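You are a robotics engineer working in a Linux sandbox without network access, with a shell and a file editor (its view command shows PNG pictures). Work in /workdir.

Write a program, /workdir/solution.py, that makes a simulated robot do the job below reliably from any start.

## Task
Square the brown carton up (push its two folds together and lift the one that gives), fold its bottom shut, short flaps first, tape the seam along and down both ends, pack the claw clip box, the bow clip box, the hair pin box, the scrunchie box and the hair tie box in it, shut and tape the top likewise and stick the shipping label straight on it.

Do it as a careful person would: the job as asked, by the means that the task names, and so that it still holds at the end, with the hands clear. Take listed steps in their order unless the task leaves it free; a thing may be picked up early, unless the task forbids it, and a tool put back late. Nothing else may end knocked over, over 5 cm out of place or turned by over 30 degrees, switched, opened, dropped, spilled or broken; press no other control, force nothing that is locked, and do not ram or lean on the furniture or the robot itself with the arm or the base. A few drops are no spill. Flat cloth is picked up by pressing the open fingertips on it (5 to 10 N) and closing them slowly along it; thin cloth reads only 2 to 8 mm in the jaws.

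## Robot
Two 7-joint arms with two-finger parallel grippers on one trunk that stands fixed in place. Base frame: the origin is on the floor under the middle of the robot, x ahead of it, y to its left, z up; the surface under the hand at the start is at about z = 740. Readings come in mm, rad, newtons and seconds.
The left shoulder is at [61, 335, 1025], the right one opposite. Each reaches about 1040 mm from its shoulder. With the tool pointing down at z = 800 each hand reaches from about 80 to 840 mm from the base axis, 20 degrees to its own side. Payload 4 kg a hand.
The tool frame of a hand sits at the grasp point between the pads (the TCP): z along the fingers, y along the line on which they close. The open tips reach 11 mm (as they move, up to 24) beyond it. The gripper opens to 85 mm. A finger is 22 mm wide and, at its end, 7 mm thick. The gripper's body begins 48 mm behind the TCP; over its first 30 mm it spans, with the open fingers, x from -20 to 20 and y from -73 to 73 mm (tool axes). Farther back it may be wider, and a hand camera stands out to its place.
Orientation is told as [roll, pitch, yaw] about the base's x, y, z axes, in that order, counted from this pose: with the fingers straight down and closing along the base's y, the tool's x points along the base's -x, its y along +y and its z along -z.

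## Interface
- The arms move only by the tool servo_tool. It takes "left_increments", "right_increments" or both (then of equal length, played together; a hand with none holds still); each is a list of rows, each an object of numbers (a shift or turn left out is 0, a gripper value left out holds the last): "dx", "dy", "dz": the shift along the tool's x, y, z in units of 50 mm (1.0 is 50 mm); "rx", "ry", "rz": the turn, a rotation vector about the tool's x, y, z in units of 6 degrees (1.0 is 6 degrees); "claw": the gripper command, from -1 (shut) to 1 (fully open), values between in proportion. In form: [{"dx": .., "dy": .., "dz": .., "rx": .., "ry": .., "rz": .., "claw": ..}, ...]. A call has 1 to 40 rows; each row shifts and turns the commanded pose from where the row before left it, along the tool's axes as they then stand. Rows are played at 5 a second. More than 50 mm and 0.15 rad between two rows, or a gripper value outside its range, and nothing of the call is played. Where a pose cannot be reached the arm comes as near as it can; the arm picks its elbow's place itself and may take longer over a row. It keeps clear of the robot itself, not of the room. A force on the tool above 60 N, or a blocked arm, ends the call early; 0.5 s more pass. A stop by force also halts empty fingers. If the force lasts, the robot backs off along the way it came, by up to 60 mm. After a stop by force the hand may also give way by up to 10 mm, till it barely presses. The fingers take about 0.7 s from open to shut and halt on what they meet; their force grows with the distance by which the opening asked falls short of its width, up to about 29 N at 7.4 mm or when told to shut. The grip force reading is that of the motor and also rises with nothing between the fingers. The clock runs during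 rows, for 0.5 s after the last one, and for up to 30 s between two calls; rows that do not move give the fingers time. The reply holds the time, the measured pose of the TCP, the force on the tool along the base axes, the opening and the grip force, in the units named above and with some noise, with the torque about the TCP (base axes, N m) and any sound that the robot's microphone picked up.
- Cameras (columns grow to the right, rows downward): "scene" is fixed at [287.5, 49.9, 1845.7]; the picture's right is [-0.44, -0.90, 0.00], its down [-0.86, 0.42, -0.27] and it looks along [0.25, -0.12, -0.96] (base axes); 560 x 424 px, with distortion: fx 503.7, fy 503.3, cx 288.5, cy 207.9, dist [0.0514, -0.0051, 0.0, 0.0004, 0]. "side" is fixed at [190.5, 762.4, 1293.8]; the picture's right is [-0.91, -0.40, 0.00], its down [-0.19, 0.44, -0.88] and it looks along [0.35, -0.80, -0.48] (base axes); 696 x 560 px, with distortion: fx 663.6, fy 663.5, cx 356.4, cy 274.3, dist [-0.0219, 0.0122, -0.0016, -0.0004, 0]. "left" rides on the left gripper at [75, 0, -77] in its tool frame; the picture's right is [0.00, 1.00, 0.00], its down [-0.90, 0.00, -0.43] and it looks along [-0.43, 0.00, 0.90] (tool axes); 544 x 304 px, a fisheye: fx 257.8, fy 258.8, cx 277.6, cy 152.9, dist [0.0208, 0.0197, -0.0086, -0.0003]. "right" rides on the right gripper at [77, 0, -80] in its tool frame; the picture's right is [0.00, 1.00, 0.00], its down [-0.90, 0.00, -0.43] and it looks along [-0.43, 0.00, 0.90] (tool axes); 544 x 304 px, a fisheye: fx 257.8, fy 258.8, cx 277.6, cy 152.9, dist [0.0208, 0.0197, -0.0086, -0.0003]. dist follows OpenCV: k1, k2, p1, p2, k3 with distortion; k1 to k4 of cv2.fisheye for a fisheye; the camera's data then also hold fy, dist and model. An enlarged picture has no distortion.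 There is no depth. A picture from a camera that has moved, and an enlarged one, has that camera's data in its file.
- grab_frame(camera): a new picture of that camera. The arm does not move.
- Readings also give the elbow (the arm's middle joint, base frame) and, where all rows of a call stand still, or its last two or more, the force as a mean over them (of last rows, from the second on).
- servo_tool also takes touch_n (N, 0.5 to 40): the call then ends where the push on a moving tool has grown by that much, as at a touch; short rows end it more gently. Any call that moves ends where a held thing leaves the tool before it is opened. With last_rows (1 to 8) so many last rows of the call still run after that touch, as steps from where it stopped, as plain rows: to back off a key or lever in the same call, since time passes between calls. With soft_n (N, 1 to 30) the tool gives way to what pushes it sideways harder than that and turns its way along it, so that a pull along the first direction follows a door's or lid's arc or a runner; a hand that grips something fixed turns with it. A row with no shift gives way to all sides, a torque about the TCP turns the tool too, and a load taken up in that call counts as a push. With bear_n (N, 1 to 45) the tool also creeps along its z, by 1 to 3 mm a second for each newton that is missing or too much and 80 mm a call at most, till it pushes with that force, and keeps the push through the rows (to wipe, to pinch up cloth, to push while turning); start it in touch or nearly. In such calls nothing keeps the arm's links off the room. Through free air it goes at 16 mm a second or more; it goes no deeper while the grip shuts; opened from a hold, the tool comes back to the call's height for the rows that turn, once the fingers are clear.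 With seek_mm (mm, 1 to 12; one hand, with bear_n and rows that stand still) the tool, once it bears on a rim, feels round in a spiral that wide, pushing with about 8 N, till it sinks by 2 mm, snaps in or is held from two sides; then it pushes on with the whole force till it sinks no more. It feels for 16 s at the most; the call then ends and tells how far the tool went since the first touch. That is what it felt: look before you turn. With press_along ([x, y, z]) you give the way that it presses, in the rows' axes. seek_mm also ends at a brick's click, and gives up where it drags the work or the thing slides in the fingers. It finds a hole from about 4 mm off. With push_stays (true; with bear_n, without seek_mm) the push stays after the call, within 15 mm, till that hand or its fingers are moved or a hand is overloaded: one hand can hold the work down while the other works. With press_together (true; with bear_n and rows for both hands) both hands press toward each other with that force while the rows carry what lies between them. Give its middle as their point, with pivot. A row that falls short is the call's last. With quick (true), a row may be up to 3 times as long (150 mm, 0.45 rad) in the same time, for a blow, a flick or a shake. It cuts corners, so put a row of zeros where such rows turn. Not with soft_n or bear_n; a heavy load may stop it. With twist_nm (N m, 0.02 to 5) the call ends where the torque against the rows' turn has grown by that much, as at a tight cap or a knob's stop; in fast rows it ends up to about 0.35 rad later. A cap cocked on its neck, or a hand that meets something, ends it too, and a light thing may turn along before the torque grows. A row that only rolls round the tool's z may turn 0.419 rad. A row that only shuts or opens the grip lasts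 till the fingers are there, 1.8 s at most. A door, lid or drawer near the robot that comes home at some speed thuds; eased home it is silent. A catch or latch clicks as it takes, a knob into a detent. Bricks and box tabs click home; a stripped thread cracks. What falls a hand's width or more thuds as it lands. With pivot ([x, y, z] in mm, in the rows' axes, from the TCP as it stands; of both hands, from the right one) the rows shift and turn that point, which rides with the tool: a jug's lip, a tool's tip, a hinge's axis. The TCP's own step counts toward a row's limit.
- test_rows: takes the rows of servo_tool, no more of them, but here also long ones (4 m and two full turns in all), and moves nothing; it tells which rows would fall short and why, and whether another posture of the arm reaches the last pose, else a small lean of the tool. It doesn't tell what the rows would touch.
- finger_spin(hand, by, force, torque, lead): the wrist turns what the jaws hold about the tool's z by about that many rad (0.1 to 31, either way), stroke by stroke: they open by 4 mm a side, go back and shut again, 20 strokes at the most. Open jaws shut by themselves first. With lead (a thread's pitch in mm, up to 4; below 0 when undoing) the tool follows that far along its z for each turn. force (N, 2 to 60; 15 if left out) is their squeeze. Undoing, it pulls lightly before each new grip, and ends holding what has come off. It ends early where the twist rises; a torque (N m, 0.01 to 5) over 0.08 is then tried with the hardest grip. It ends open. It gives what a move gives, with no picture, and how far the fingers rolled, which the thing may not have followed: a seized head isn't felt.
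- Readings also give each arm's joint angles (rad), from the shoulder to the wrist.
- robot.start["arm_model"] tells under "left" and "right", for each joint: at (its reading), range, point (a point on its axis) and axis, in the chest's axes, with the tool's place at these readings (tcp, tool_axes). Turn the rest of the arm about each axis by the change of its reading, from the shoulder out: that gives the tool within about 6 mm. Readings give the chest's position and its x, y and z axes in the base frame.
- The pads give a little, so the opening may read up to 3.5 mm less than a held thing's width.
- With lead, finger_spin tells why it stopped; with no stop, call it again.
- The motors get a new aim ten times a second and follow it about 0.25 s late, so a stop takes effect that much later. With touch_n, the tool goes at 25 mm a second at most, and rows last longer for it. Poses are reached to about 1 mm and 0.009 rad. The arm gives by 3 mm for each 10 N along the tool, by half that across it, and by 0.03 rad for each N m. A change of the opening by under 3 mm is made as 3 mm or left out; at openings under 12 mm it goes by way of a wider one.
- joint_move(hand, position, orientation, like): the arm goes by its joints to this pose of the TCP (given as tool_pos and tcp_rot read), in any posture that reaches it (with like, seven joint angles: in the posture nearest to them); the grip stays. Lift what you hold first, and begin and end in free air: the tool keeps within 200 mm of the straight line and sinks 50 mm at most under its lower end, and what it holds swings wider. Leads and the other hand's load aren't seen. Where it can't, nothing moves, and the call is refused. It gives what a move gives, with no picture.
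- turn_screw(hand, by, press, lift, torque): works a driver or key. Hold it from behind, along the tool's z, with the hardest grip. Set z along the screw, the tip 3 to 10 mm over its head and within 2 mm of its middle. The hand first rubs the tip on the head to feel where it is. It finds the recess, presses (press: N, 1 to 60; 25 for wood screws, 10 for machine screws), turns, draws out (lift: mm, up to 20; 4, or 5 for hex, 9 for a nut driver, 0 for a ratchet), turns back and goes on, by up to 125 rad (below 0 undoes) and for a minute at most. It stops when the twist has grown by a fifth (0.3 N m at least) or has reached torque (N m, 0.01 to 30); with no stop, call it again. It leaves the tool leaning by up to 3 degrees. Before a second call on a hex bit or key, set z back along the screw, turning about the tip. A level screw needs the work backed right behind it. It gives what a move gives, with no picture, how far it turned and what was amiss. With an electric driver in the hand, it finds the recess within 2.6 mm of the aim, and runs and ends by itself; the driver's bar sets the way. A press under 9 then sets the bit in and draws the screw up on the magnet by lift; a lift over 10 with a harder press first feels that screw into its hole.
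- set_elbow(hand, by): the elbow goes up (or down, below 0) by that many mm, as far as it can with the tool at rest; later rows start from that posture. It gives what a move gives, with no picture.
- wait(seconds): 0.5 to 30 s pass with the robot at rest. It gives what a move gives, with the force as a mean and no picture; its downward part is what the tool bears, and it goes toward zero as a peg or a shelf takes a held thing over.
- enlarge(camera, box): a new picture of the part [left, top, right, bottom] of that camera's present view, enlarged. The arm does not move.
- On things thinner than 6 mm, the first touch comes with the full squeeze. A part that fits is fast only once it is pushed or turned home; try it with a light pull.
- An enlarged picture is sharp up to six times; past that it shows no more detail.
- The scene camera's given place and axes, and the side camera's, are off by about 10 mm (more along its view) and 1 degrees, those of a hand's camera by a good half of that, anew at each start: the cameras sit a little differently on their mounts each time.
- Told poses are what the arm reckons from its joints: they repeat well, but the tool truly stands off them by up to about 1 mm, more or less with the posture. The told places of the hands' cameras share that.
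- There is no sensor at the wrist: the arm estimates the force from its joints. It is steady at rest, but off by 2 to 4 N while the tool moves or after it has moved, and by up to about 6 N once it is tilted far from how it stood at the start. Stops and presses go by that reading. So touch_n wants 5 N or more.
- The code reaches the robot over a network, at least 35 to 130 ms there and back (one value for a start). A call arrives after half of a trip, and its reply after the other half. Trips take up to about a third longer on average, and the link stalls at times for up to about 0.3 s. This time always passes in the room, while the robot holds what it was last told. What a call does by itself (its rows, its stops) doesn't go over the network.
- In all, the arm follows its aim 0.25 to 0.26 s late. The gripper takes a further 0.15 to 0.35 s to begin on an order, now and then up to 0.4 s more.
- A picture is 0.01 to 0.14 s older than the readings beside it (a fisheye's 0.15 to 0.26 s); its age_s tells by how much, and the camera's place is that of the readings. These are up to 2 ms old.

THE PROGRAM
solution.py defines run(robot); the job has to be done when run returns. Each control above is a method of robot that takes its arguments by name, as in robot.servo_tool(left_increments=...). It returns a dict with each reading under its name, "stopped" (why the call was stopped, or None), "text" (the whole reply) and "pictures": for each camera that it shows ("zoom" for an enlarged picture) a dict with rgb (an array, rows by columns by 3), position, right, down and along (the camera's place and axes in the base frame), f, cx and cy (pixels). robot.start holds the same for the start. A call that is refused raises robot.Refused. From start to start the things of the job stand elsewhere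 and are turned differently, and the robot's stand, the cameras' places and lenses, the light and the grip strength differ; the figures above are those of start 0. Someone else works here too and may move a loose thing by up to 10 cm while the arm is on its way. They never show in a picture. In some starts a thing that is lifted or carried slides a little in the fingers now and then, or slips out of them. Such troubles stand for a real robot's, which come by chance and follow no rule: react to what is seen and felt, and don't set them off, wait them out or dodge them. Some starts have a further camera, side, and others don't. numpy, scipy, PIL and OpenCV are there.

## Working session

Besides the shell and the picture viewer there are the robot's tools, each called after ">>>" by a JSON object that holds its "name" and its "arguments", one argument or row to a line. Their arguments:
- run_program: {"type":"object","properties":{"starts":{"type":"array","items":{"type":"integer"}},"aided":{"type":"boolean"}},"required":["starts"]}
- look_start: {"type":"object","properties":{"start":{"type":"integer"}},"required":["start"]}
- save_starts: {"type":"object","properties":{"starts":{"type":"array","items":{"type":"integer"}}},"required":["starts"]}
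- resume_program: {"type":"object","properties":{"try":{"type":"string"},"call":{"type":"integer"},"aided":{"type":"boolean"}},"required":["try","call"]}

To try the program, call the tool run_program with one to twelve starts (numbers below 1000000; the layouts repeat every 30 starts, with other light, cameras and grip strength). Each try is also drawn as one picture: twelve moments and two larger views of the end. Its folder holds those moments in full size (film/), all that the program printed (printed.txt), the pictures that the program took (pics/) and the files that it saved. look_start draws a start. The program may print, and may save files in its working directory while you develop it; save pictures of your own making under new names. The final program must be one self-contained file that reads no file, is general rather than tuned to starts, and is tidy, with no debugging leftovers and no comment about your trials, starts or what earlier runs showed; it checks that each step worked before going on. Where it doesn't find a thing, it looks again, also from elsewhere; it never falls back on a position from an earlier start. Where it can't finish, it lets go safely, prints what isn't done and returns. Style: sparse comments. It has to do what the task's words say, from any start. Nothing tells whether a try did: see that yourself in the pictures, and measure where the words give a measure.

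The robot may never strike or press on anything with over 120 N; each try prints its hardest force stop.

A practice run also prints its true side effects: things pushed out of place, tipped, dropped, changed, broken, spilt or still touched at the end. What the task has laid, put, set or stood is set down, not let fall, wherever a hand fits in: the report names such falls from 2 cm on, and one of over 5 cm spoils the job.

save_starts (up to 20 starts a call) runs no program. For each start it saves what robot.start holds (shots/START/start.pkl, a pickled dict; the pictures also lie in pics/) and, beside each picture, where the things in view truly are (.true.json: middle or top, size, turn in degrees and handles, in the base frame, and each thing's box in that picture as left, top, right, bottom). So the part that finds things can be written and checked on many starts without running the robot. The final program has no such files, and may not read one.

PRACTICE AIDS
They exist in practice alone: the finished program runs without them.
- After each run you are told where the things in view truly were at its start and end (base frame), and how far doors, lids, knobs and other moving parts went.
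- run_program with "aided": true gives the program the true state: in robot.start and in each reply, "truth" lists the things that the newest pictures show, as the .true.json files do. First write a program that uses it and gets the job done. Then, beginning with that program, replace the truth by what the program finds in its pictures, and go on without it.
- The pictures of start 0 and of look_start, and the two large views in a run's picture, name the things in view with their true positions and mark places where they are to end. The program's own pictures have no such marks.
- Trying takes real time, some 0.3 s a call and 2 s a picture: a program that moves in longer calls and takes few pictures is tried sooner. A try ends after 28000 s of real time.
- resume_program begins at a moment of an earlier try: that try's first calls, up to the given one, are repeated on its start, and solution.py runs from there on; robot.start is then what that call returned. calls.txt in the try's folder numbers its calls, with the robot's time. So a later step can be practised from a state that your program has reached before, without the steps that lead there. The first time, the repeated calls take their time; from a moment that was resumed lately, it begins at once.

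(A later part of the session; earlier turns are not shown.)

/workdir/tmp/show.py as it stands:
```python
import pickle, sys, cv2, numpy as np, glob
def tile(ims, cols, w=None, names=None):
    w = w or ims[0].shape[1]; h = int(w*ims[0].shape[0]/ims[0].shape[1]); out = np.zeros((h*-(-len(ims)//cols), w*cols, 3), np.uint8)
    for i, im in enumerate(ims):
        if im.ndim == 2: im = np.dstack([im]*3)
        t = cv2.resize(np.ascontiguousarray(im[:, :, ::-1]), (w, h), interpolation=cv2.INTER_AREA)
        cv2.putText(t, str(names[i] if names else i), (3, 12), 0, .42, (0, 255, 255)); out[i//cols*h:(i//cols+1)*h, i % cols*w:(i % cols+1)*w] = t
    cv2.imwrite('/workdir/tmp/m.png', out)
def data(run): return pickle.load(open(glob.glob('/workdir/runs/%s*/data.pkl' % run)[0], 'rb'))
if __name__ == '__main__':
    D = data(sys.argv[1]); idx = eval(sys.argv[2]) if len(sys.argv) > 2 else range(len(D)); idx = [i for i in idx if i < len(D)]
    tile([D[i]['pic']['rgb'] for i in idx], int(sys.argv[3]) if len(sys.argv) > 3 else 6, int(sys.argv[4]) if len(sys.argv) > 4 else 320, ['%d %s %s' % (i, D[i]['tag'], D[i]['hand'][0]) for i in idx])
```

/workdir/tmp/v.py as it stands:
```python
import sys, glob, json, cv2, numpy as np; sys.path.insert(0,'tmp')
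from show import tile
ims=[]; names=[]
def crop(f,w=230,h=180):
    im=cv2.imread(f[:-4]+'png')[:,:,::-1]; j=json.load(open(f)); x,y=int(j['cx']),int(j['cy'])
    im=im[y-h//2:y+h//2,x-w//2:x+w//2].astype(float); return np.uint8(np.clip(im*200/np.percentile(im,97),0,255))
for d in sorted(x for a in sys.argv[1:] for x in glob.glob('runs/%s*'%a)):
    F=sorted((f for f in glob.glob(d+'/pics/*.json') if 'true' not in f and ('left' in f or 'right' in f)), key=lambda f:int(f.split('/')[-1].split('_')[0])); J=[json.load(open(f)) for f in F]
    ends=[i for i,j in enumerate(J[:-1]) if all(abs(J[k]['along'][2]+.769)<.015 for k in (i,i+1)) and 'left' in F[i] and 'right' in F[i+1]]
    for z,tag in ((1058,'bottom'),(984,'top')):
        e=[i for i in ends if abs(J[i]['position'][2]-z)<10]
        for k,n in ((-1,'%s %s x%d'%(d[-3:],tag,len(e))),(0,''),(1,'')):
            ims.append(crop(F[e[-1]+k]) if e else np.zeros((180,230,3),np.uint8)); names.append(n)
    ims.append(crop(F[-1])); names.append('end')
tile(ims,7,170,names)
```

```bash
cd /workdir && python3 tmp/v.py 095 && ls runs/095_start330 runs/095_start330/film && cat runs/095_start330/printed.txt && tail -60 runs/095_start330/calls.txt
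```

```text
runs/095_start330:
calls.txt
film
film.png
pics
printed.txt
solution.py

runs/095_start330/film:
00_0s.png
01_54s.png
02_92s.png
03_161s.png
04_278s.png
05_436s.png
06_608s.png
07_837s.png
08_1040s.png
09_1285s.png
10_1503s.png
11_1830s.png
stick_label: the label is not on the carton
stick_label: the label is not on the carton
stick_label: the label is not on the carton
stick_label: the label is not on the carton
stick_label: the label is not on the carton
stick_label: the label is not on the carton
stick_label: the label is not on the carton
Not done: stick the label on, clear the hands
839 1722.8 s servo_tool
840 1723.8 s servo_tool
841 1726.0 s servo_tool
842 1728.2 s servo_tool
843 1730.6 s servo_tool
844 1732.0 s servo_tool
845 1734.9 s servo_tool
846 1738.1 s servo_tool
847 1739.3 s wait
848 1739.4 s grab_frame
849 1741.3 s wait
850 1742.9 s servo_tool
851 1746.1 s servo_tool
852 1747.2 s servo_tool
853 1748.3 s servo_tool
854 1751.3 s servo_tool
855 1752.7 s servo_tool
856 1755.0 s servo_tool
857 1756.0 s servo_tool
858 1758.2 s servo_tool
859 1759.3 s servo_tool
860 1761.5 s servo_tool
861 1762.5 s servo_tool
862 1764.7 s servo_tool
863 1765.8 s servo_tool
864 1768.0 s servo_tool
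865 1770.0 s servo_tool
866 1772.2 s servo_tool
867 1773.7 s servo_tool
868 1776.6 s servo_tool
869 1779.7 s servo_tool
870 1780.8 s wait
871 1780.9 s grab_frame
872 1782.8 s wait
873 1784.4 s servo_tool
874 1787.5 s servo_tool
875 1788.6 s servo_tool
876 1789.7 s servo_tool
877 1792.7 s servo_tool
878 1794.1 s servo_tool
879 1796.3 s servo_tool
880 1797.3 s servo_tool
881 1799.5 s servo_tool
882 1800.6 s servo_tool
883 1802.8 s servo_tool
884 1803.8 s servo_tool
885 1806.0 s servo_tool
886 1807.0 s servo_tool
887 1809.3 s servo_tool
888 1811.3 s servo_tool
889 1813.5 s servo_tool
890 1815.0 s servo_tool
891 1817.8 s servo_tool
892 1821.1 s servo_tool
893 1822.2 s wait
894 1822.3 s grab_frame
895 1824.2 s wait
896 1825.7 s servo_tool
897 1828.8 s servo_tool
898 1829.9 s servo_tool
```

```bash
cd /workdir && grep -n "def " src/job.py && grep -n "def take_label" -A170 src/job.py
```

```text
6:    def __init__(self, robot):
11:    def attempt(self, step, *args):
22:    def let_go(self):
42:    def withdraw(self, h):
52:    def make_room(self):
61:        def room(points, shifts, yaws):
64:        def room_at_folds(shifts, yaws):
83:    def slide_carton(self, place, yaw):
88:        def cost(way):
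103:    def push_folds(self):
106:        def opening(stance, slide):
113:        def route(i, stance):
116:        def both_at(*how):
119:        def span():
147:    def set_creases(self):
152:        def pressing(aside):
156:        def pushing(stance):
182:    def square_up(self):
195:    def roominess(self, h, poses, spots, yaws, skip=(), load=NO_LOAD):
203:    def work_place(self):
223:    def turn_carton(self, place, axis, roll):
247:    def turn_to(self, roll):
257:    def line_up(self):
268:    def bend_flaps(self, paths, seconds):
271:        def outline(path):
284:    def fold_short_flaps(self):
296:    def fold_long_flaps(self):
306:    def spread_long_flaps(self):
315:    def hold_seam(self):
331:    def note_empty_hand(self):
334:    def tape_route(self, grip):
338:    def right_gun(self, gun):
354:    def take_gun(self):
364:        def route(slant):
368:        def ease(bend):
394:    def withdraw_gun(self):
402:    def put_gun_back(self):
413:    def return_gun(self):
423:    def run_tape(self):
426:        def poses(*stretches):
458:    def tape_seam(self):
472:    def grip_box(self, name, span):
477:    def free_spot(self):
483:    def lay_flat(self, name):
502:    def pack(self, name, aside, floor, lengthwise=False):
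518:        def route(x):
551:    def put_box_back(self):
563:    def take_label(self):
568:        def ease(side, yaw):
588:    def dab(self, along, height):
591:    def lay_label(self):
615:    def stick_label(self):
633:    def steps(self):
649:    def work(self):
659:def run(robot):
563:    def take_label(self):
564-        """Peels the label off, held in a way that lets the arm lay it too."""
565-        self.see_carton()
566-        label = self.see_label()
567-
568-        def ease(side, yaw):
569-            routes = peeling(*label, side), laying(self.place, heading(yaw), label_pinch(side))
570-            return min(self.ease('left', route) for route in routes)
571-
572-        ways = [(side, yaw) for yaw in (bearing(-self.axis), 60, 70, 80, 90) for side in (35, 50, 65, 80)]
573-        side, yaw = first_good(ways, lambda way: ease(*way), 15)
574-        if yaw != ways[0][1]:
575-            self.turn_carton(self.place, -heading(yaw), 270)
576-            self.see_carton()
577-        _, before, pinch, peeled, high = path = peeling(*label, side)
578-        self.stage('left', path, 30)
579-        self.confirm('label', label[0], fit_label([self.view('left')], label))
580-        self.go('left', before)
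581-        if self.go('left', pinch, step=8, touch_n=12):
582-            raise Failed('the hand met something on its way to the label')
583-        self.grip('left', 0)
584-        self.pinch = label_pinch(side)
585-        self.go('left', peeled, step=4)
586-        self.go('left', high, step=20)
587-
588-    def dab(self, along, height):
589-        return at_tip(label_place(self.place, -self.axis)-along*self.axis+height*Z, frame(-Z, -self.axis), 34)
590-
591-    def lay_label(self):
592-        """The right hand presses the label's far end on before the left one lets go."""
593-        for _ in range(3):
594-            path = laying(self.place, -self.axis, self.pinch)[1:]
595-            self.stage('left', path)
596-            with self.kept_free(self.sweep('left', self.joints('left'), path, 7)):
597-                self.stage('right', [self.dab(70, 130), self.dab(38, 0), self.dab(22, 0)], 34, alone=True)
598-            believed, self.pinch = self.pinch, None
599-            self.pinch = self.see_pinch(believed)
600-            if norm(believed[0]-self.pinch[0]) < 6 and norm(rotvec(believed[1].T @ self.pinch[1])) < 3*DEG:
601-                break
602-            self.park('right')
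603-        _, _, low, out, clear = laying(self.place, -self.axis, self.pinch)
604-        self.confirm_carton('right')
605-        self.go('left', low, step=5)
606-        self.go('right', self.dab(38, 60), self.dab(38, 15))
607-        self.go('right', self.dab(38, -4), step=4)
608-        self.pinch, self.label_laid = None, True
609-        self.go('right', self.dab(38, 5), self.dab(22, 5), self.dab(22, -4), step=4)
610-        self.grip('left', 14)
611-        self.go('left', out, step=5)
612-        self.go('left', clear)
613-        self.go('right', self.dab(22, 12), step=4)
614-
615-    def stick_label(self):
616-        if not self.label_laid:
617-            if not self.pinch:
618-                self.take_label()
619-            self.lay_label()
620-        self.park('left')
621-        self.stage('right', [self.dab(22, 60), self.dab(-40, 0), self.dab(41, 0)], 34)
622-        for along in (22, 5, -12, -27, -40, 41):
623-            self.go('right', self.dab(along, 12), step=12)
624-            self.go('right', self.dab(along, -4), self.dab(along, 12), step=4)
625-        self.go('right', self.dab(41, 90), step=20)
626-        self.see_carton()
627-        (_, axes), agree = fit_label(self.views, (label_place(self.place, -self.axis), frame(Z, -self.axis)))
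628-        if agree < .7:
629-            raise Failed('the label is not on the carton')
630-        if abs(axes[:, 1] @ self.axis) > np.sin(5*DEG):
631-            print('The label sits askew.')
632-
633-    def steps(self):
634-        return [('find the things', self.survey),
635-                ('square the carton up', self.square_up),
636-                ('turn it bottom up', self.turn_to, 90),
637-                ('fold the short bottom flaps', self.fold_short_flaps),
638-                ('fold the long bottom flaps', self.fold_long_flaps),
639-                ('tape the bottom', self.tape_seam),
640-                ('stand it upright', self.turn_to, 270),
641-                ('spread the top flaps', self.spread_long_flaps),
642-                *[('pack the '+name, self.pack, name, *place) for name, place in PACKING.items()],
643-                ('fold the short top flaps', self.fold_short_flaps),
644-                ('fold the long top flaps', self.fold_long_flaps),
645-                ('tape the top', self.tape_seam),
646-                ('stick the label on', self.stick_label),
647-                ('clear the hands', self.let_go)]
648-
649-    def work(self):
650-        steps = self.steps()
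651-        while steps and self.attempt(*steps[0][1:]):
652-            steps.pop(0)
653-        if steps:
654-            self.pinch = None
655-            self.attempt(self.let_go)
656-            print('Not done:', ', '.join(step[0] for step in steps))
657-
658-
659-def run(robot):
660-    Job(robot).work()
```

View /workdir/tmp/m.png

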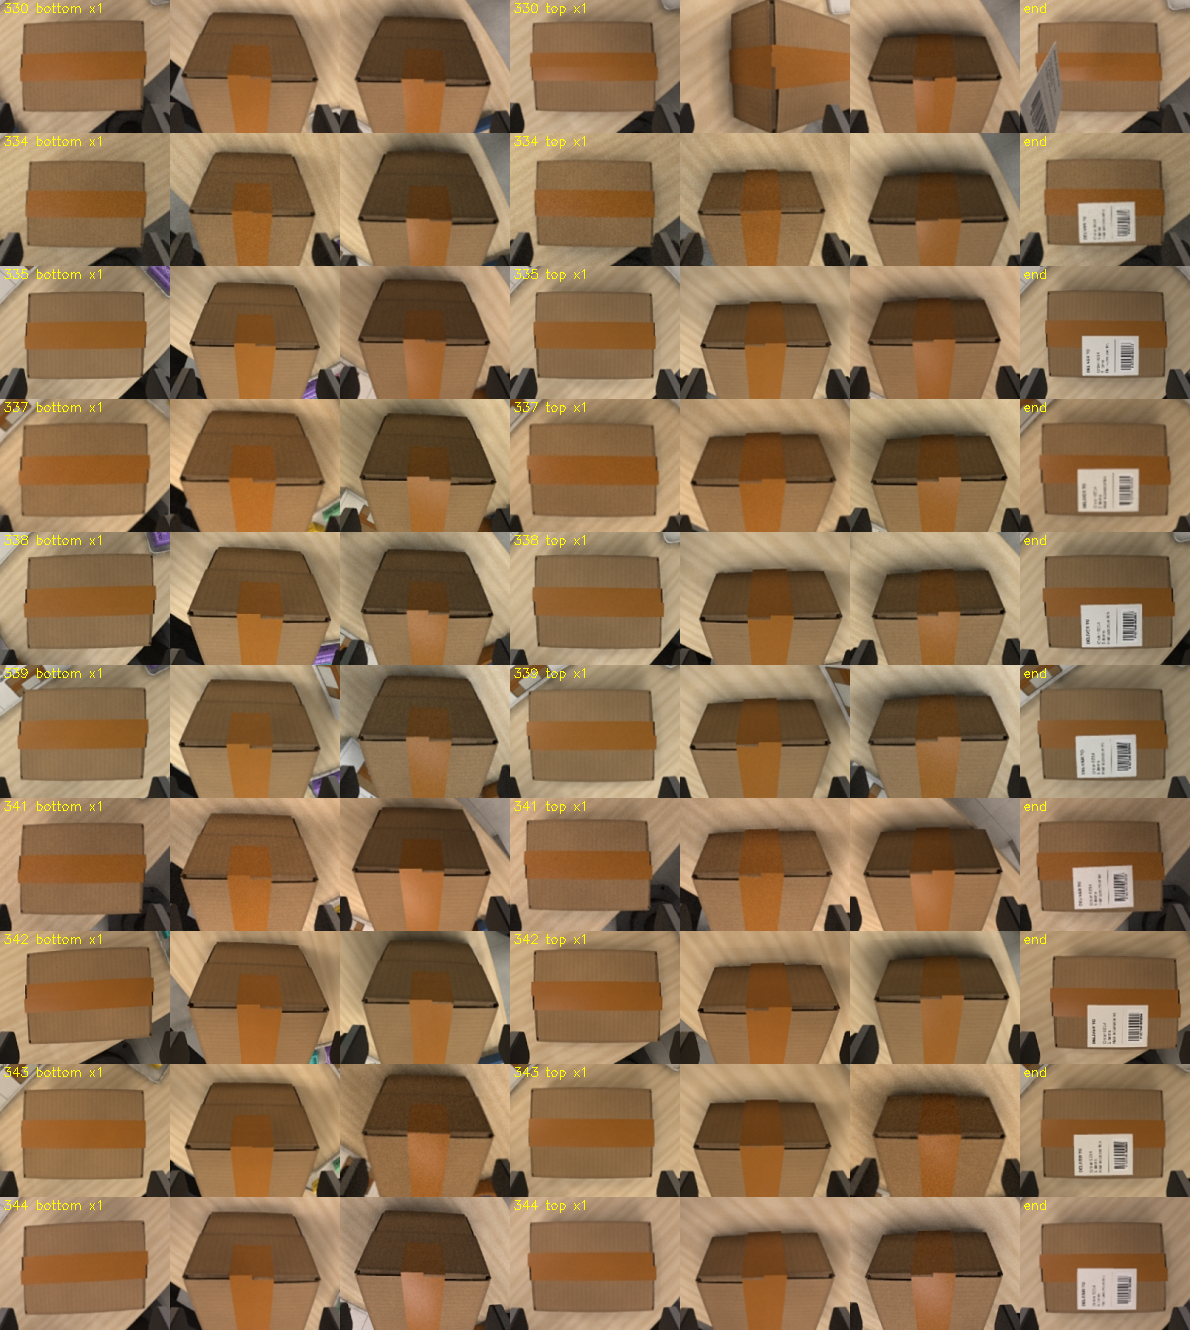

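View /workdir/runs/095_start330/film.png

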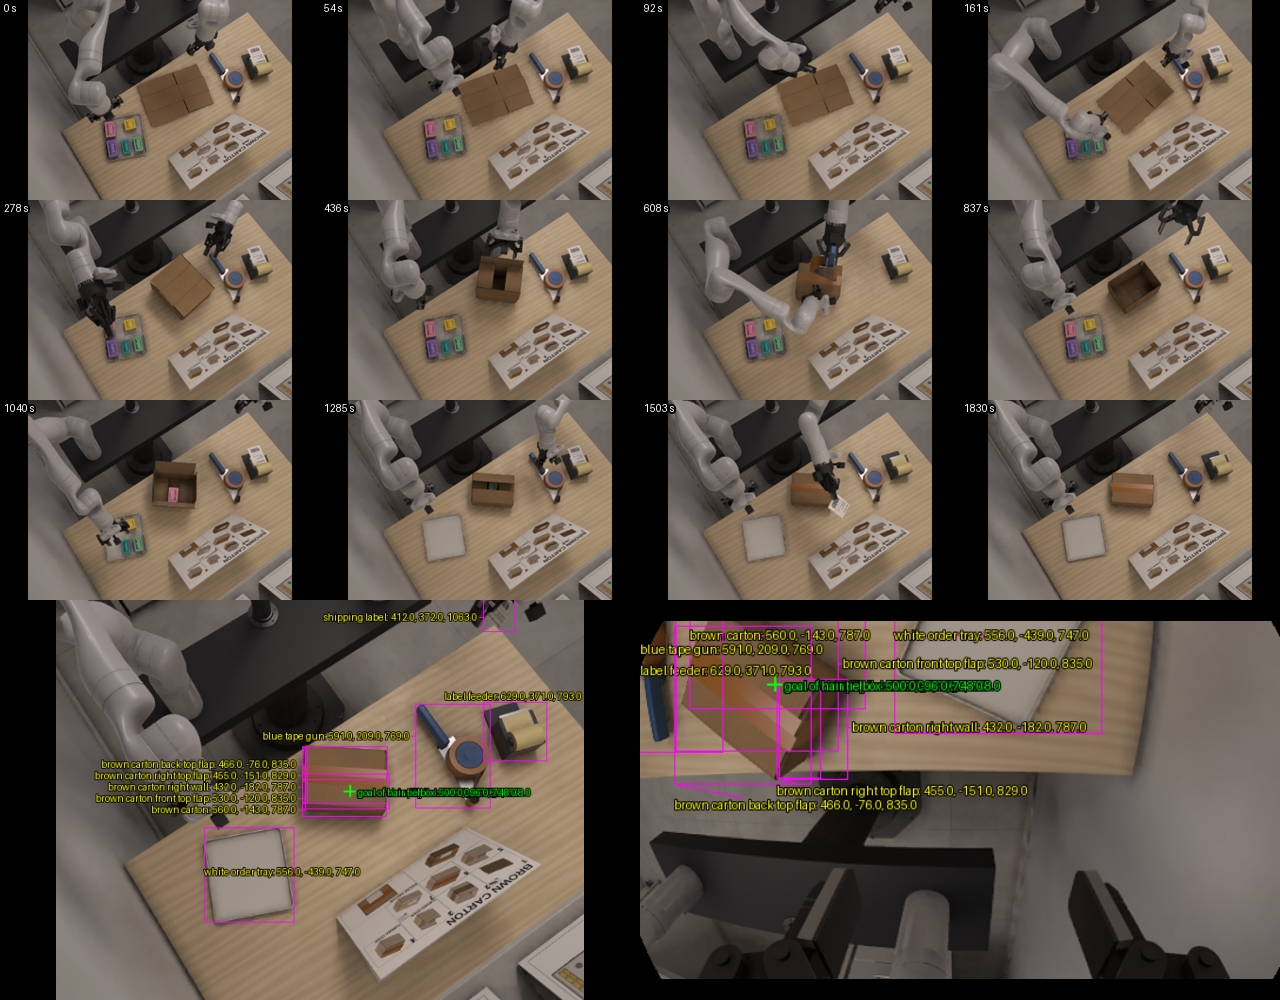

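```bash
cd /workdir && ls runs/095_start330/pics | grep png | tail -40; grep -n grab_frame runs/095_start330/calls.txt | tail -30; grep -n "def label_pinch" -B3 -A60 src/geo.py; sed -n 1,50p src/job.py
```

```text
584_right.png
587_right.png
591_right.png
598_right.png
605_right.png
609_right.png
612_right.png
616_right.png
622_right.png
630_right.png
634_left.png
640_left.png
642_right.png
652_left.png
656_left.png
664_left.png
666_right.png
675_left.png
679_left.png
683_left.png
688_left.png
702_left.png
705_right.png
709_left.png
741_left.png
745_left.png
748_left.png
753_right.png
757_left.png
760_left.png
768_left.png
783_right.png
785_right.png
817_left.png
841_left.png
864_left.png
889_left.png
912_left.png
936_left.png
959_left.png
577:577 1169.5 s grab_frame
583:583 1181.2 s grab_frame
585:585 1182.4 s grab_frame
594:594 1217.7 s grab_frame
598:598 1221.2 s grab_frame
606:606 1237.7 s grab_frame
608:608 1238.9 s grab_frame
617:617 1270.5 s grab_frame
621:621 1274.1 s grab_frame
625:625 1280.1 s grab_frame
629:629 1288.0 s grab_frame
643:643 1322.7 s grab_frame
646:646 1327.4 s grab_frame
650:650 1333.7 s grab_frame
680:680 1426.6 s grab_frame
684:684 1432.6 s grab_frame
687:687 1436.2 s grab_frame
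692:692 1448.2 s grab_frame
696:696 1457.3 s grab_frame
699:699 1463.0 s grab_frame
707:707 1477.0 s grab_frame
721:721 1511.6 s grab_frame
723:723 1512.9 s grab_frame
755:755 1572.7 s grab_frame
778:778 1614.3 s grab_frame
801:801 1655.0 s grab_frame
825:825 1697.3 s grab_frame
848:848 1739.4 s grab_frame
871:871 1780.9 s grab_frame
894:894 1822.3 s grab_frame
205-    return [shift(pick, -90*pick[1][:, 2]), pick, shift(pick, 90*Z), shift(leant, 90*Z), leant, out, shift(out, 70*Z)]
206-
207-
208:def label_pinch(side):
209-    """The tool's pose in the label's axes (x toward its far end, z up), pointing side degrees to the right of x."""
210-    d = heading(-side)
211-    return at_tip(V(-33, min(side, 45)*12/45, 0), frame(d, across(d)))
212-
213-
214-def peeling(middle, axes, side):
215-    axes = frame(Z, axes[:, 0])
216-    pinch, along = holding(middle, axes, label_pinch(side)), axes[:, 0]
217-    before = shift(pinch, -60*pinch[1][:, 2])
218-    return [shift(before, 130*Z), before, pinch, shift(pinch, 50*(Z-along)), shift(pinch, 200*Z-70*along)]
219-
220-
221-def label_place(place, t):
222-    return at_height(place+37.5*across(t), TOP_UPRIGHT)
223-
224-
225-def laying(place, t, pinch):
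226-    """The label is held sloping, so that its far end meets the carton first."""
227-    axes = turn(across(t), 25) @ frame(Z, t)
228-    low = holding(label_place(place, t)+22*Z-33*t+33*axes[:, 0], axes, pinch)
229-    out = shift(low, -35*low[1][:, 2])
230-    return [shift(low, 100*Z), shift(low, 45*Z), low, out, shift(out, 90*Z)]


class Job(Eyes):
    """The steps. Each looks first, so that it can be taken up again after a mishap."""

    def __init__(self, robot):
        super().__init__(robot)
        self.spot = self.seam = self.gun_home = self.gun_rest = self.way_back = self.pinch = None
        self.gun_taken = self.tape_laid = self.label_laid = False

    def attempt(self, step, *args):
        for again in range(7):
            try:
                if again:
                    self.let_go()
                step(*args)
                return True
            except Exception as trouble:
                print(f'{step.__name__}: {trouble}')
        return False

    def let_go(self):
        """Sets down what the hands hold and takes them clear."""
        self.carrying.clear()
        self.wait(1)
        if not self.gun_taken or self.gap('left') < 10:
            self.note_empty_hand()
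        if self.way_back:
            self.put_box_back()
        for h in HANDS*2:
            with suppress(Failed):
                self.withdraw_gun() if h == 'left' and self.gun_taken else self.withdraw(h)
            self.free_elbow()
        if self.gun_taken:
            self.park('right')
            self.put_gun_back()
        with suppress(Failed):
            self.park('right', 85)
        self.park('left', None if self.pinch else 85)
        self.park('right', 85)

    def withdraw(self, h):
        p, R = self.aim[h] = self.pose(h)
        if p[2] < 950:
            if h == 'right' or not self.pinch:
                self.grip(h, min(85, self.gap(h)+12))
            self.go(h, (p-40*R[:, 2]+10*Z, R), step=10)
            self.nudge(h, Z*max(0, 980-self.aim[h][0][2]), step=25)

    # Squaring up
```

```bash
cd /workdir && python3 tmp/tl.py 3 544 'runs/095_start330/pics/76[08]_left.png' 'runs/095_start330/pics/78[35]_right.png' 'runs/095_start330/pics/817_left.png' 'runs/095_start330/pics/959_left.png' && sed -n 700,756p runs/095_start330/calls.txt | tr '\n' ';'; grep -n "def see_pinch" -B2 -A45 src/see.py; grep -n "def fit_label" -B12 -A40 src/shapes.py src/vision.py src/see.py
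```

```text
700 1464.1 s servo_tool;701 1467.3 s joint_move;702 1469.7 s joint_move;703 1472.0 s joint_move;704 1474.1 s joint_move;705 1475.8 s servo_tool;706 1476.9 s wait;707 1477.0 s grab_frame;708 1478.5 s servo_tool;709 1481.5 s servo_tool;710 1484.0 s servo_tool;711 1488.2 s servo_tool;712 1490.6 s servo_tool;713 1491.4 s servo_tool;714 1494.8 s joint_move;715 1500.0 s joint_move;716 1503.3 s joint_move;717 1506.3 s joint_move;718 1507.3 s servo_tool;719 1510.4 s servo_tool;720 1511.5 s wait;721 1511.6 s grab_frame;722 1512.8 s wait;723 1512.9 s grab_frame;724 1515.6 s servo_tool;725 1517.0 s servo_tool;726 1518.6 s servo_tool;727 1521.2 s servo_tool;728 1523.4 s servo_tool;729 1525.5 s servo_tool;730 1526.7 s servo_tool;731 1528.1 s servo_tool;732 1529.1 s servo_tool;733 1531.9 s joint_move;734 1534.5 s joint_move;735 1536.7 s joint_move;736 1539.0 s joint_move;737 1540.1 s servo_tool;738 1541.3 s servo_tool;739 1542.7 s servo_tool;740 1545.0 s servo_tool;741 1546.1 s servo_tool;742 1548.3 s servo_tool;743 1549.3 s servo_tool;744 1551.5 s servo_tool;745 1552.6 s servo_tool;746 1554.8 s servo_tool;747 1555.8 s servo_tool;748 1558.0 s servo_tool;749 1560.1 s servo_tool;750 1562.3 s servo_tool;751 1563.7 s servo_tool;752 1566.6 s servo_tool;753 1571.5 s servo_tool;754 1572.6 s wait;755 1572.7 s grab_frame;756 1574.6 s wait;208-        return self.label
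209-
210:    def see_pinch(self, pinch):
211-        """The right camera tells how the label sits in the left hand."""
212-        view, (p, R) = self.view('right'), self.pose('left')
213-        middle, axes = held((p, R), pinch)
214-        pivot = p+R[:, 2]*tip_reach(0)
215-        starts = [(pivot+T @ (middle-pivot), T @ axes) for T in (turn(axes[:, 2], angle) for angle in (0, 25, -25))]
216-        (middle, axes), agree = best_fit(fit_label([view], start, axes) for start in starts)
217-        if agree < .7:
218-            raise Failed('the label is not in the hand')
219-        return (p-middle) @ axes, axes.T @ R
src/shapes.py-66-    def model(x):
src/shapes.py-67-        p, R = moved(x)
src/shapes.py-68-        return [[p+part @ R.T for part in layer] for layer in parts]
src/shapes.py-69-
src/shapes.py-70-    x, agree = fit(views, layers, model, np.zeros(6), spread)
src/shapes.py-71-    return moved(x), agree
src/shapes.py-72-
src/shapes.py-73-
src/shapes.py-74-def fit_box(views, name, pose, spread=ON_TABLE):
src/shapes.py-75-    return fit_body(views, [((name,), ANY)], [[cuboid(BOXES[name])]], pose, spread)
src/shapes.py-76-
src/shapes.py-77-
src/shapes.py:78:def fit_label(views, pose, axes=np.eye(3)):
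src/shapes.py-79-    return fit_body(views, [(('white',), ('wood', 'card'))], [[cuboid((100, 70, .2))]], pose, ON_TABLE, axes)
src/shapes.py-80-
src/shapes.py-81-
src/shapes.py-82-GUN_HANDLE, GUN_ROLL = block((-294, -165), (19, 41), (-15, 15)), drum(-102, 56, 54.3, (-25, 25))
src/shapes.py-83-GUN_NOSE = np.r_[drum(0, 0, 12.5, (-25, 25)), block([-102], (2, 4), (-25, 25))]
src/shapes.py-84-# How the gun can come to lie: its turn about the handle, the rise of its nose, and the handle's height.
src/shapes.py-85-GUN_LIES = (0, 0, 29), (180, 6, 21), (-90, -25, 131), (-90, 20, 34), (90, 6, 17)
src/shapes.py-86-
src/shapes.py-87-
src/shapes.py-88-def fit_gun(views, pose, ground=('wood',), **freedom):
src/shapes.py-89-    """The roll's outside is glossy and may mirror the ground, so it need not show its colour."""
src/shapes.py-90-    facing = unit(views[0].place-pose[0]-pose[1] @ GUN_ROLL.mean(0)) @ pose[1][:, 2]
src/shapes.py-91-    hub, face = [drum(-102, 56, radius, [25.3*np.sign(facing)]) for radius in (37.6, 54.3)]
src/shapes.py-92-    parts = [[GUN_HANDLE, hub], [GUN_HANDLE, face]] if abs(facing) > .5 else [[GUN_HANDLE], [GUN_HANDLE, GUN_ROLL, GUN_NOSE]]
src/shapes.py-93-    layers = (('blue',), (*ground, 'tape')), ((), ground), (('blue', 'tape'), ())
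src/shapes.py-94-    return fit_body(views, layers, parts+[[GUN_HANDLE, GUN_ROLL, GUN_NOSE]], pose, **freedom)
src/shapes.py-95-
src/shapes.py-96-
src/shapes.py-97-def best_fit(fits, enough=.92):
src/shapes.py-98-    """The first of these fits that agrees well with the pictures, or else the best."""
src/shapes.py-99-    best = None, 0
src/shapes.py-100-    with suppress(Failed):
src/shapes.py-101-        for found in fits:
src/shapes.py-102-            best = max(best, found, key=lambda pair: pair[1])
src/shapes.py-103-            if best[1] > enough:
src/shapes.py-104-                break
src/shapes.py-105-    return best
src/shapes.py-106-
src/shapes.py-107-
src/shapes.py-108-def search_box(views, name, floor_at):
src/shapes.py-109-    _, middle, yaw, _ = largest(views, TABLE+25, name)
src/shapes.py-110-    for spread in (ON_TABLE, TUMBLED)[:len(views)]:
src/shapes.py-111-        for lying in (np.eye(3), turn(X, 90), turn(Z, 90) @ turn(Y, 90)):
src/shapes.py-112-            pose = at_height(middle, floor_at(middle)+np.abs(lying[2]) @ BOXES[name]/2), turn(Z, yaw) @ lying
src/shapes.py-113-            yield fit_box(views, name, pose, spread)
src/shapes.py-114-
src/shapes.py-115-
src/shapes.py-116-def search_gun(views):
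src/shapes.py-117-    for over, rise, height in GUN_LIES:
src/shapes.py-118-        handles = [(middle, yaw+way) for area, middle, yaw, width in patches(chart(views, TABLE+height+14, 'blue') > .4)
```

View /workdir/tmp/m.png

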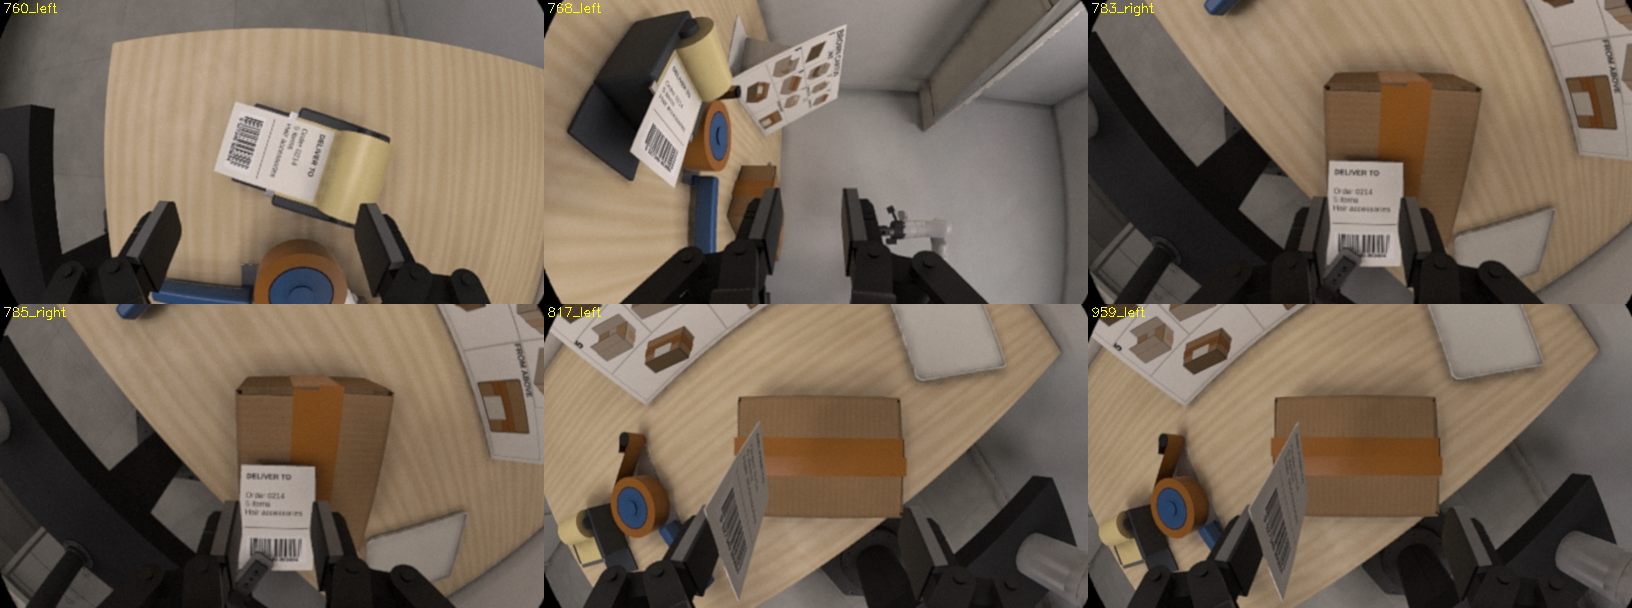

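```bash
cd /workdir && cat src/dev2.py && cat build.py && ls exp && ls runs | tail -40
```

```text
import sys, traceback
from copy import deepcopy
Arm.bend = 0
DATA = []; STATES = {}; RESUME = None; LAST = 99; FIRST = 0; SHOT = [0]
_view = Job.view
SKIP = ('robot', 'last', 'arm', 'room', 'random', 'views', 'steps', 'attempt')
def _dev_view(self, h):
    v = _view(self, h); names = [f.name for f in traceback.extract_stack()]
    tag = [n for n in names if n.startswith(('see_', 'survey', 'confirm', 'seam_is'))] or [names[-2]]
    DATA.append(dict(tag=tag[-1], hand=h, pic=LASTPIC[0], pose=self.pose(h), gap=self.gap(h), t=self.last['t'], truth=deepcopy(TRUTH), seen=list(SEEN),
                     me={k: deepcopy(v) for k, v in self.__dict__.items() if k not in SKIP}))
    return v
Job.view = _dev_view
_best = best_fit
def best_fit(*a):
    r = _best(*a); AGREE.append(r[1]); return r
AGREE = []
def I(v): return str([int(round(x)) for x in np.ravel(v)]).replace(' ', '')
def _errors(self, name, a, r):
    T = TRUTH; n = 'brown carton '
    if name == 'see_carton':
        s = 'roll %d %s yaw %.0f shear %.0f flaps %s' % (self.roll, I(self.place[:2]), bearing(self.axis), self.shear, I(self.flaps))
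        if n+'back wall' in SEEN and n[:-1] in SEEN:
            side = 'bottom' if self.roll < 180 else 'top'; c = T[n[:-1]]
            s += ' err %s %.1f true %.0f %s' % (I((self.place-(V(*c['centre'])+T[n+'back wall']['centre'])/2)[:2]), wrap(bearing(self.axis)-c['yaw'], 180), T.get(n+'left wall', {'now': 0})['now'], I([T.get(n+k+' '+side+' flap', {'now': 0})['now'] for k in ('left', 'right', 'front', 'back')]))
        return s
    if name == 'see_gun':
        h = r[0]+r[1] @ V(-235, 30, 0); g = T.get('blue tape gun')
        return '%s up %s' % (I(h), I(r[1][2]*10))+(' err %s %.1f tilt %d' % (I(h-g['handles'][0]), wrap(bearing(r[1][:, 0])-g['yaw']), g['tilt']) if g else '')
    if name == 'see_grip':
        p, R = self.pose('left'); p0, R0 = self.in_hand; s0 = np.arcsin(R0[0, 2])/DEG; s = '%.1f %s gap %.1f' % (s0, p0, self.gap('left')); g = T.get('blue tape gun')
        if g:
            A = R @ R0.T; h, m = (V(*g['handles'][0])-p) @ A, (V(*g['centre'])-p) @ A
            sag = np.arctan2(h[2]-m[2], m[0]-h[0])/DEG; m = m @ turn(Y, sag); s += ' true %.1f %.1f %.1f' % (s0+sag, m[0]+142, -m[2])
        return s
    if name == 'see_box':
        b = T.get(a[0]); return '%s up %s' % (I(r[0]), I(r[1][2]*10))+(' err %s %.0f tilt %d' % (I(r[0]-b['centre']), wrap(bearing(r[1][:, 0])-b['yaw'], 90), b['tilt']) if b else '')
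    if name == 'see_label':
        b = T.get('shipping label'); return I(r[0])+(' err %s %.1f' % (I(r[0]-b['centre']), wrap(bearing(r[1][:, 0])-b['yaw']-90)) if b else '')
    if name == 'see_pinch':
        b = TRUTH.get('shipping label'); m, A = held(self.pose('left'), r); return 'moved %s %.1f' % (I(r[0]-a[0][0]), rotvec(r[1] @ a[0][1].T)[2]/DEG)+(' err %s %.1f tilt %d' % (I((m-b['centre']) @ frame(Z, A[:, 0])), wrap(bearing(A[:, 0])-b['yaw']-90), b['tilt']) if b else '')
    if name == 'survey': return 'edge %.0f wall %.0f mounts %s' % (self.room.edge, self.room.wall, [m[0] for m in self.mount.values()])
    if name == 'confirm': return '%s %s %.2f' % (a[0], I(a[2][0][0]-a[1]), a[2][1])
    return str(r)
def _log(name):
    f = getattr(Job, name)
    def g(self, *a, **k):
        n = len(DATA); del AGREE[:]
        if name == 'confirm': print('    confirm', _errors(self, name, a, 0)); return f(self, *a)
        r = f(self, *a, **k); print('    %s @%d%s' % (name, n, '+%d' % (len(DATA)-n) if len(DATA)-n > 1 else ''), _errors(self, name, a, r), I(np.array(AGREE)*100)); return r
    g.__name__ = name; setattr(Job, name, g)
for _n in 'see_carton see_gun see_grip see_box see_label see_pinch survey confirm seam_is_taped'.split(): _log(_n)
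def shot(b, name):
    SHOT[0] += 1
    try: zoom_at(b, 'side' if 'side' in CAMS else 'scene', at_height(b.place, 830), 260, 'z%02d_%s' % (SHOT[0], name))
    except Exception as e: print('no shot', e)
def _watch(name):
    f = getattr(Job, name)
    def g(self, *a, **k):
        try: return f(self, *a, **k)
        except Failed: raise
        except Exception: print(traceback.format_exc()); raise
        finally:
            if WATCH: shot(self, name)
            state(self, name, bool(WATCH))
    g.__name__ = name; setattr(Job, name, g)
WATCH = 0
for _n in 'survey square_up push_folds set_creases turn_carton spread_long_flaps fold_short_flaps fold_long_flaps hold_seam take_gun run_tape put_gun_back pack take_label stick_label'.split(): _watch(_n)
def run(robot):
    global CAMS
    if RESUME:
        d = pickle.loads(RESUME); b = Job.__new__(Job); b.carrying = set(); b.reserved = NO_LOAD; b.__dict__.update(d['job']); b.robot = robot; TRUTH.update(d['truth']); CAMS = d['cams']
        b.arm = {h: Arm.__new__(Arm) for h in HANDS}; b.room = Room(); b.room.__dict__.update(d['room'])
        for h in HANDS: b.arm[h].__dict__.update(d['arm'][h])
        b.wait(.5)
        for h in HANDS:
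            if norm(b.lag(h)) > 3 and norm(b.force(h)) < 5: print('RESYNC', h, b.lag(h)); b.aim[h] = b.pose(h)
    else:
        b = Job(robot); CAMS = list(robot.start['pictures'])
        for t in robot.start.get('truth', []): TRUTH[t['name']] = t
    steps = b.steps(); count = [FIRST]; attempt = b.attempt
    def dev_attempt(step, *a, **k):
        if count[0] < len(steps):
            STATES[count[0]] = (b.last['t'], pickle.dumps(dict(job={k: v for k, v in b.__dict__.items() if k not in ('robot', 'arm', 'room', 'steps', 'attempt', 'views')}, truth=TRUTH, cams=CAMS, room=b.room.__dict__, arm={h: b.arm[h].__dict__ for h in HANDS})))
            print('#%d' % count[0], steps[count[0]][0], 't=%.0f' % b.last['t']); count[0] += 1
        return attempt(step, *a, **k)
    b.attempt = dev_attempt; b.steps = lambda: steps[FIRST:LAST]
    t0 = time.time()
    try: b.work(); print('RESULT %.0f s real, %d troubles: %s' % (time.time()-t0, len(TROUBLES), '; '.join(t[:70] for t in TROUBLES[:4])))
    finally:
        pickle.dump(DATA, open('data.pkl', 'wb')); pickle.dump(STATES, open('states.pkl', 'wb'))
"""python3 build.py [truth|real|final] [KEY=VALUE ...] [resume=RUN:STEP]"""
import sys, glob, pickle, re, py_compile
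mode = sys.argv[1]
files = dict(real='core cam dev geo vision shapes see job dev2', final='core geo vision shapes see job')[mode].split()
s = ''.join(open(f'/workdir/src/{f}.py').read() for f in files)
for a in sys.argv[2:]:
    k, v = a.split('=', 1)
    if k == 'resume':
        r, n, *view = v.split(':'); d = glob.glob(f'/workdir/runs/{r}*')[0]; t, blob = pickle.load(open(d+'/states.pkl', 'rb'))[int(n)]
        if view:
            w = pickle.load(open(d+'/data.pkl', 'rb'))[int(view[0])]; S = pickle.loads(blob); S['job'].update(w['me']); S['truth'] = w['truth']; t, blob = w['t'], pickle.dumps(S)
        s += f'RESUME = {blob!r}\nFIRST = {n}\n'; print(d, 't', t)
        print(''.join([l for l in open(d+'/calls.txt') if any(abs(float(x)-t) < .11 for x in re.findall(r'\d+\.\d+', l)[:1])][-3:]))
    elif k == 'add': s += open(v).read()
    else: s += f'{k} = {v}\n'
open('/workdir/solution.py', 'w').write(s); py_compile.compile('/workdir/solution.py', doraise=True)
cut.py
cut2.py
drop.py
e1.py
e10.py
e11.py
e12.py
e13.py
e14.py
e15.py
e16.py
e17.py
e18.py
e19.py
e2.py
e20.py
e21.py
e22.py
e23.py
e24.py
e25.py
e26.py
e27.py
e28.py
e29.py
e3.py
e30.py
e31.py
e32.py
e4.py
e4b.py
e5.py
e5b.py
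e6.py
e6b.py
e6c.py
e7.py
e8.py
e9.py
g1.py
h1.py
h2.py
h3.py
h4.py
h5.py
h6.py
h7.py
h8.py
h9.py
lab.py
o1.py
pf1.py
tp1.py
up.py
w.py
086_start201
086_start205
086_start207
086_start208
087_start207
088_start207
089_start188
090_start186
091_start212
091_start216
091_start218
091_start219
091_start221
091_start226
091_start231
091_start235
091_start237
091_start239
092_start231
093_start237
094_start301
094_start302
094_start303
094_start306
094_start310
094_start318
094_start319
094_start321
094_start325
094_start328
095_start330
095_start334
095_start335
095_start337
095_start338
095_start339
095_start341
095_start342
095_start343
095_start344
```

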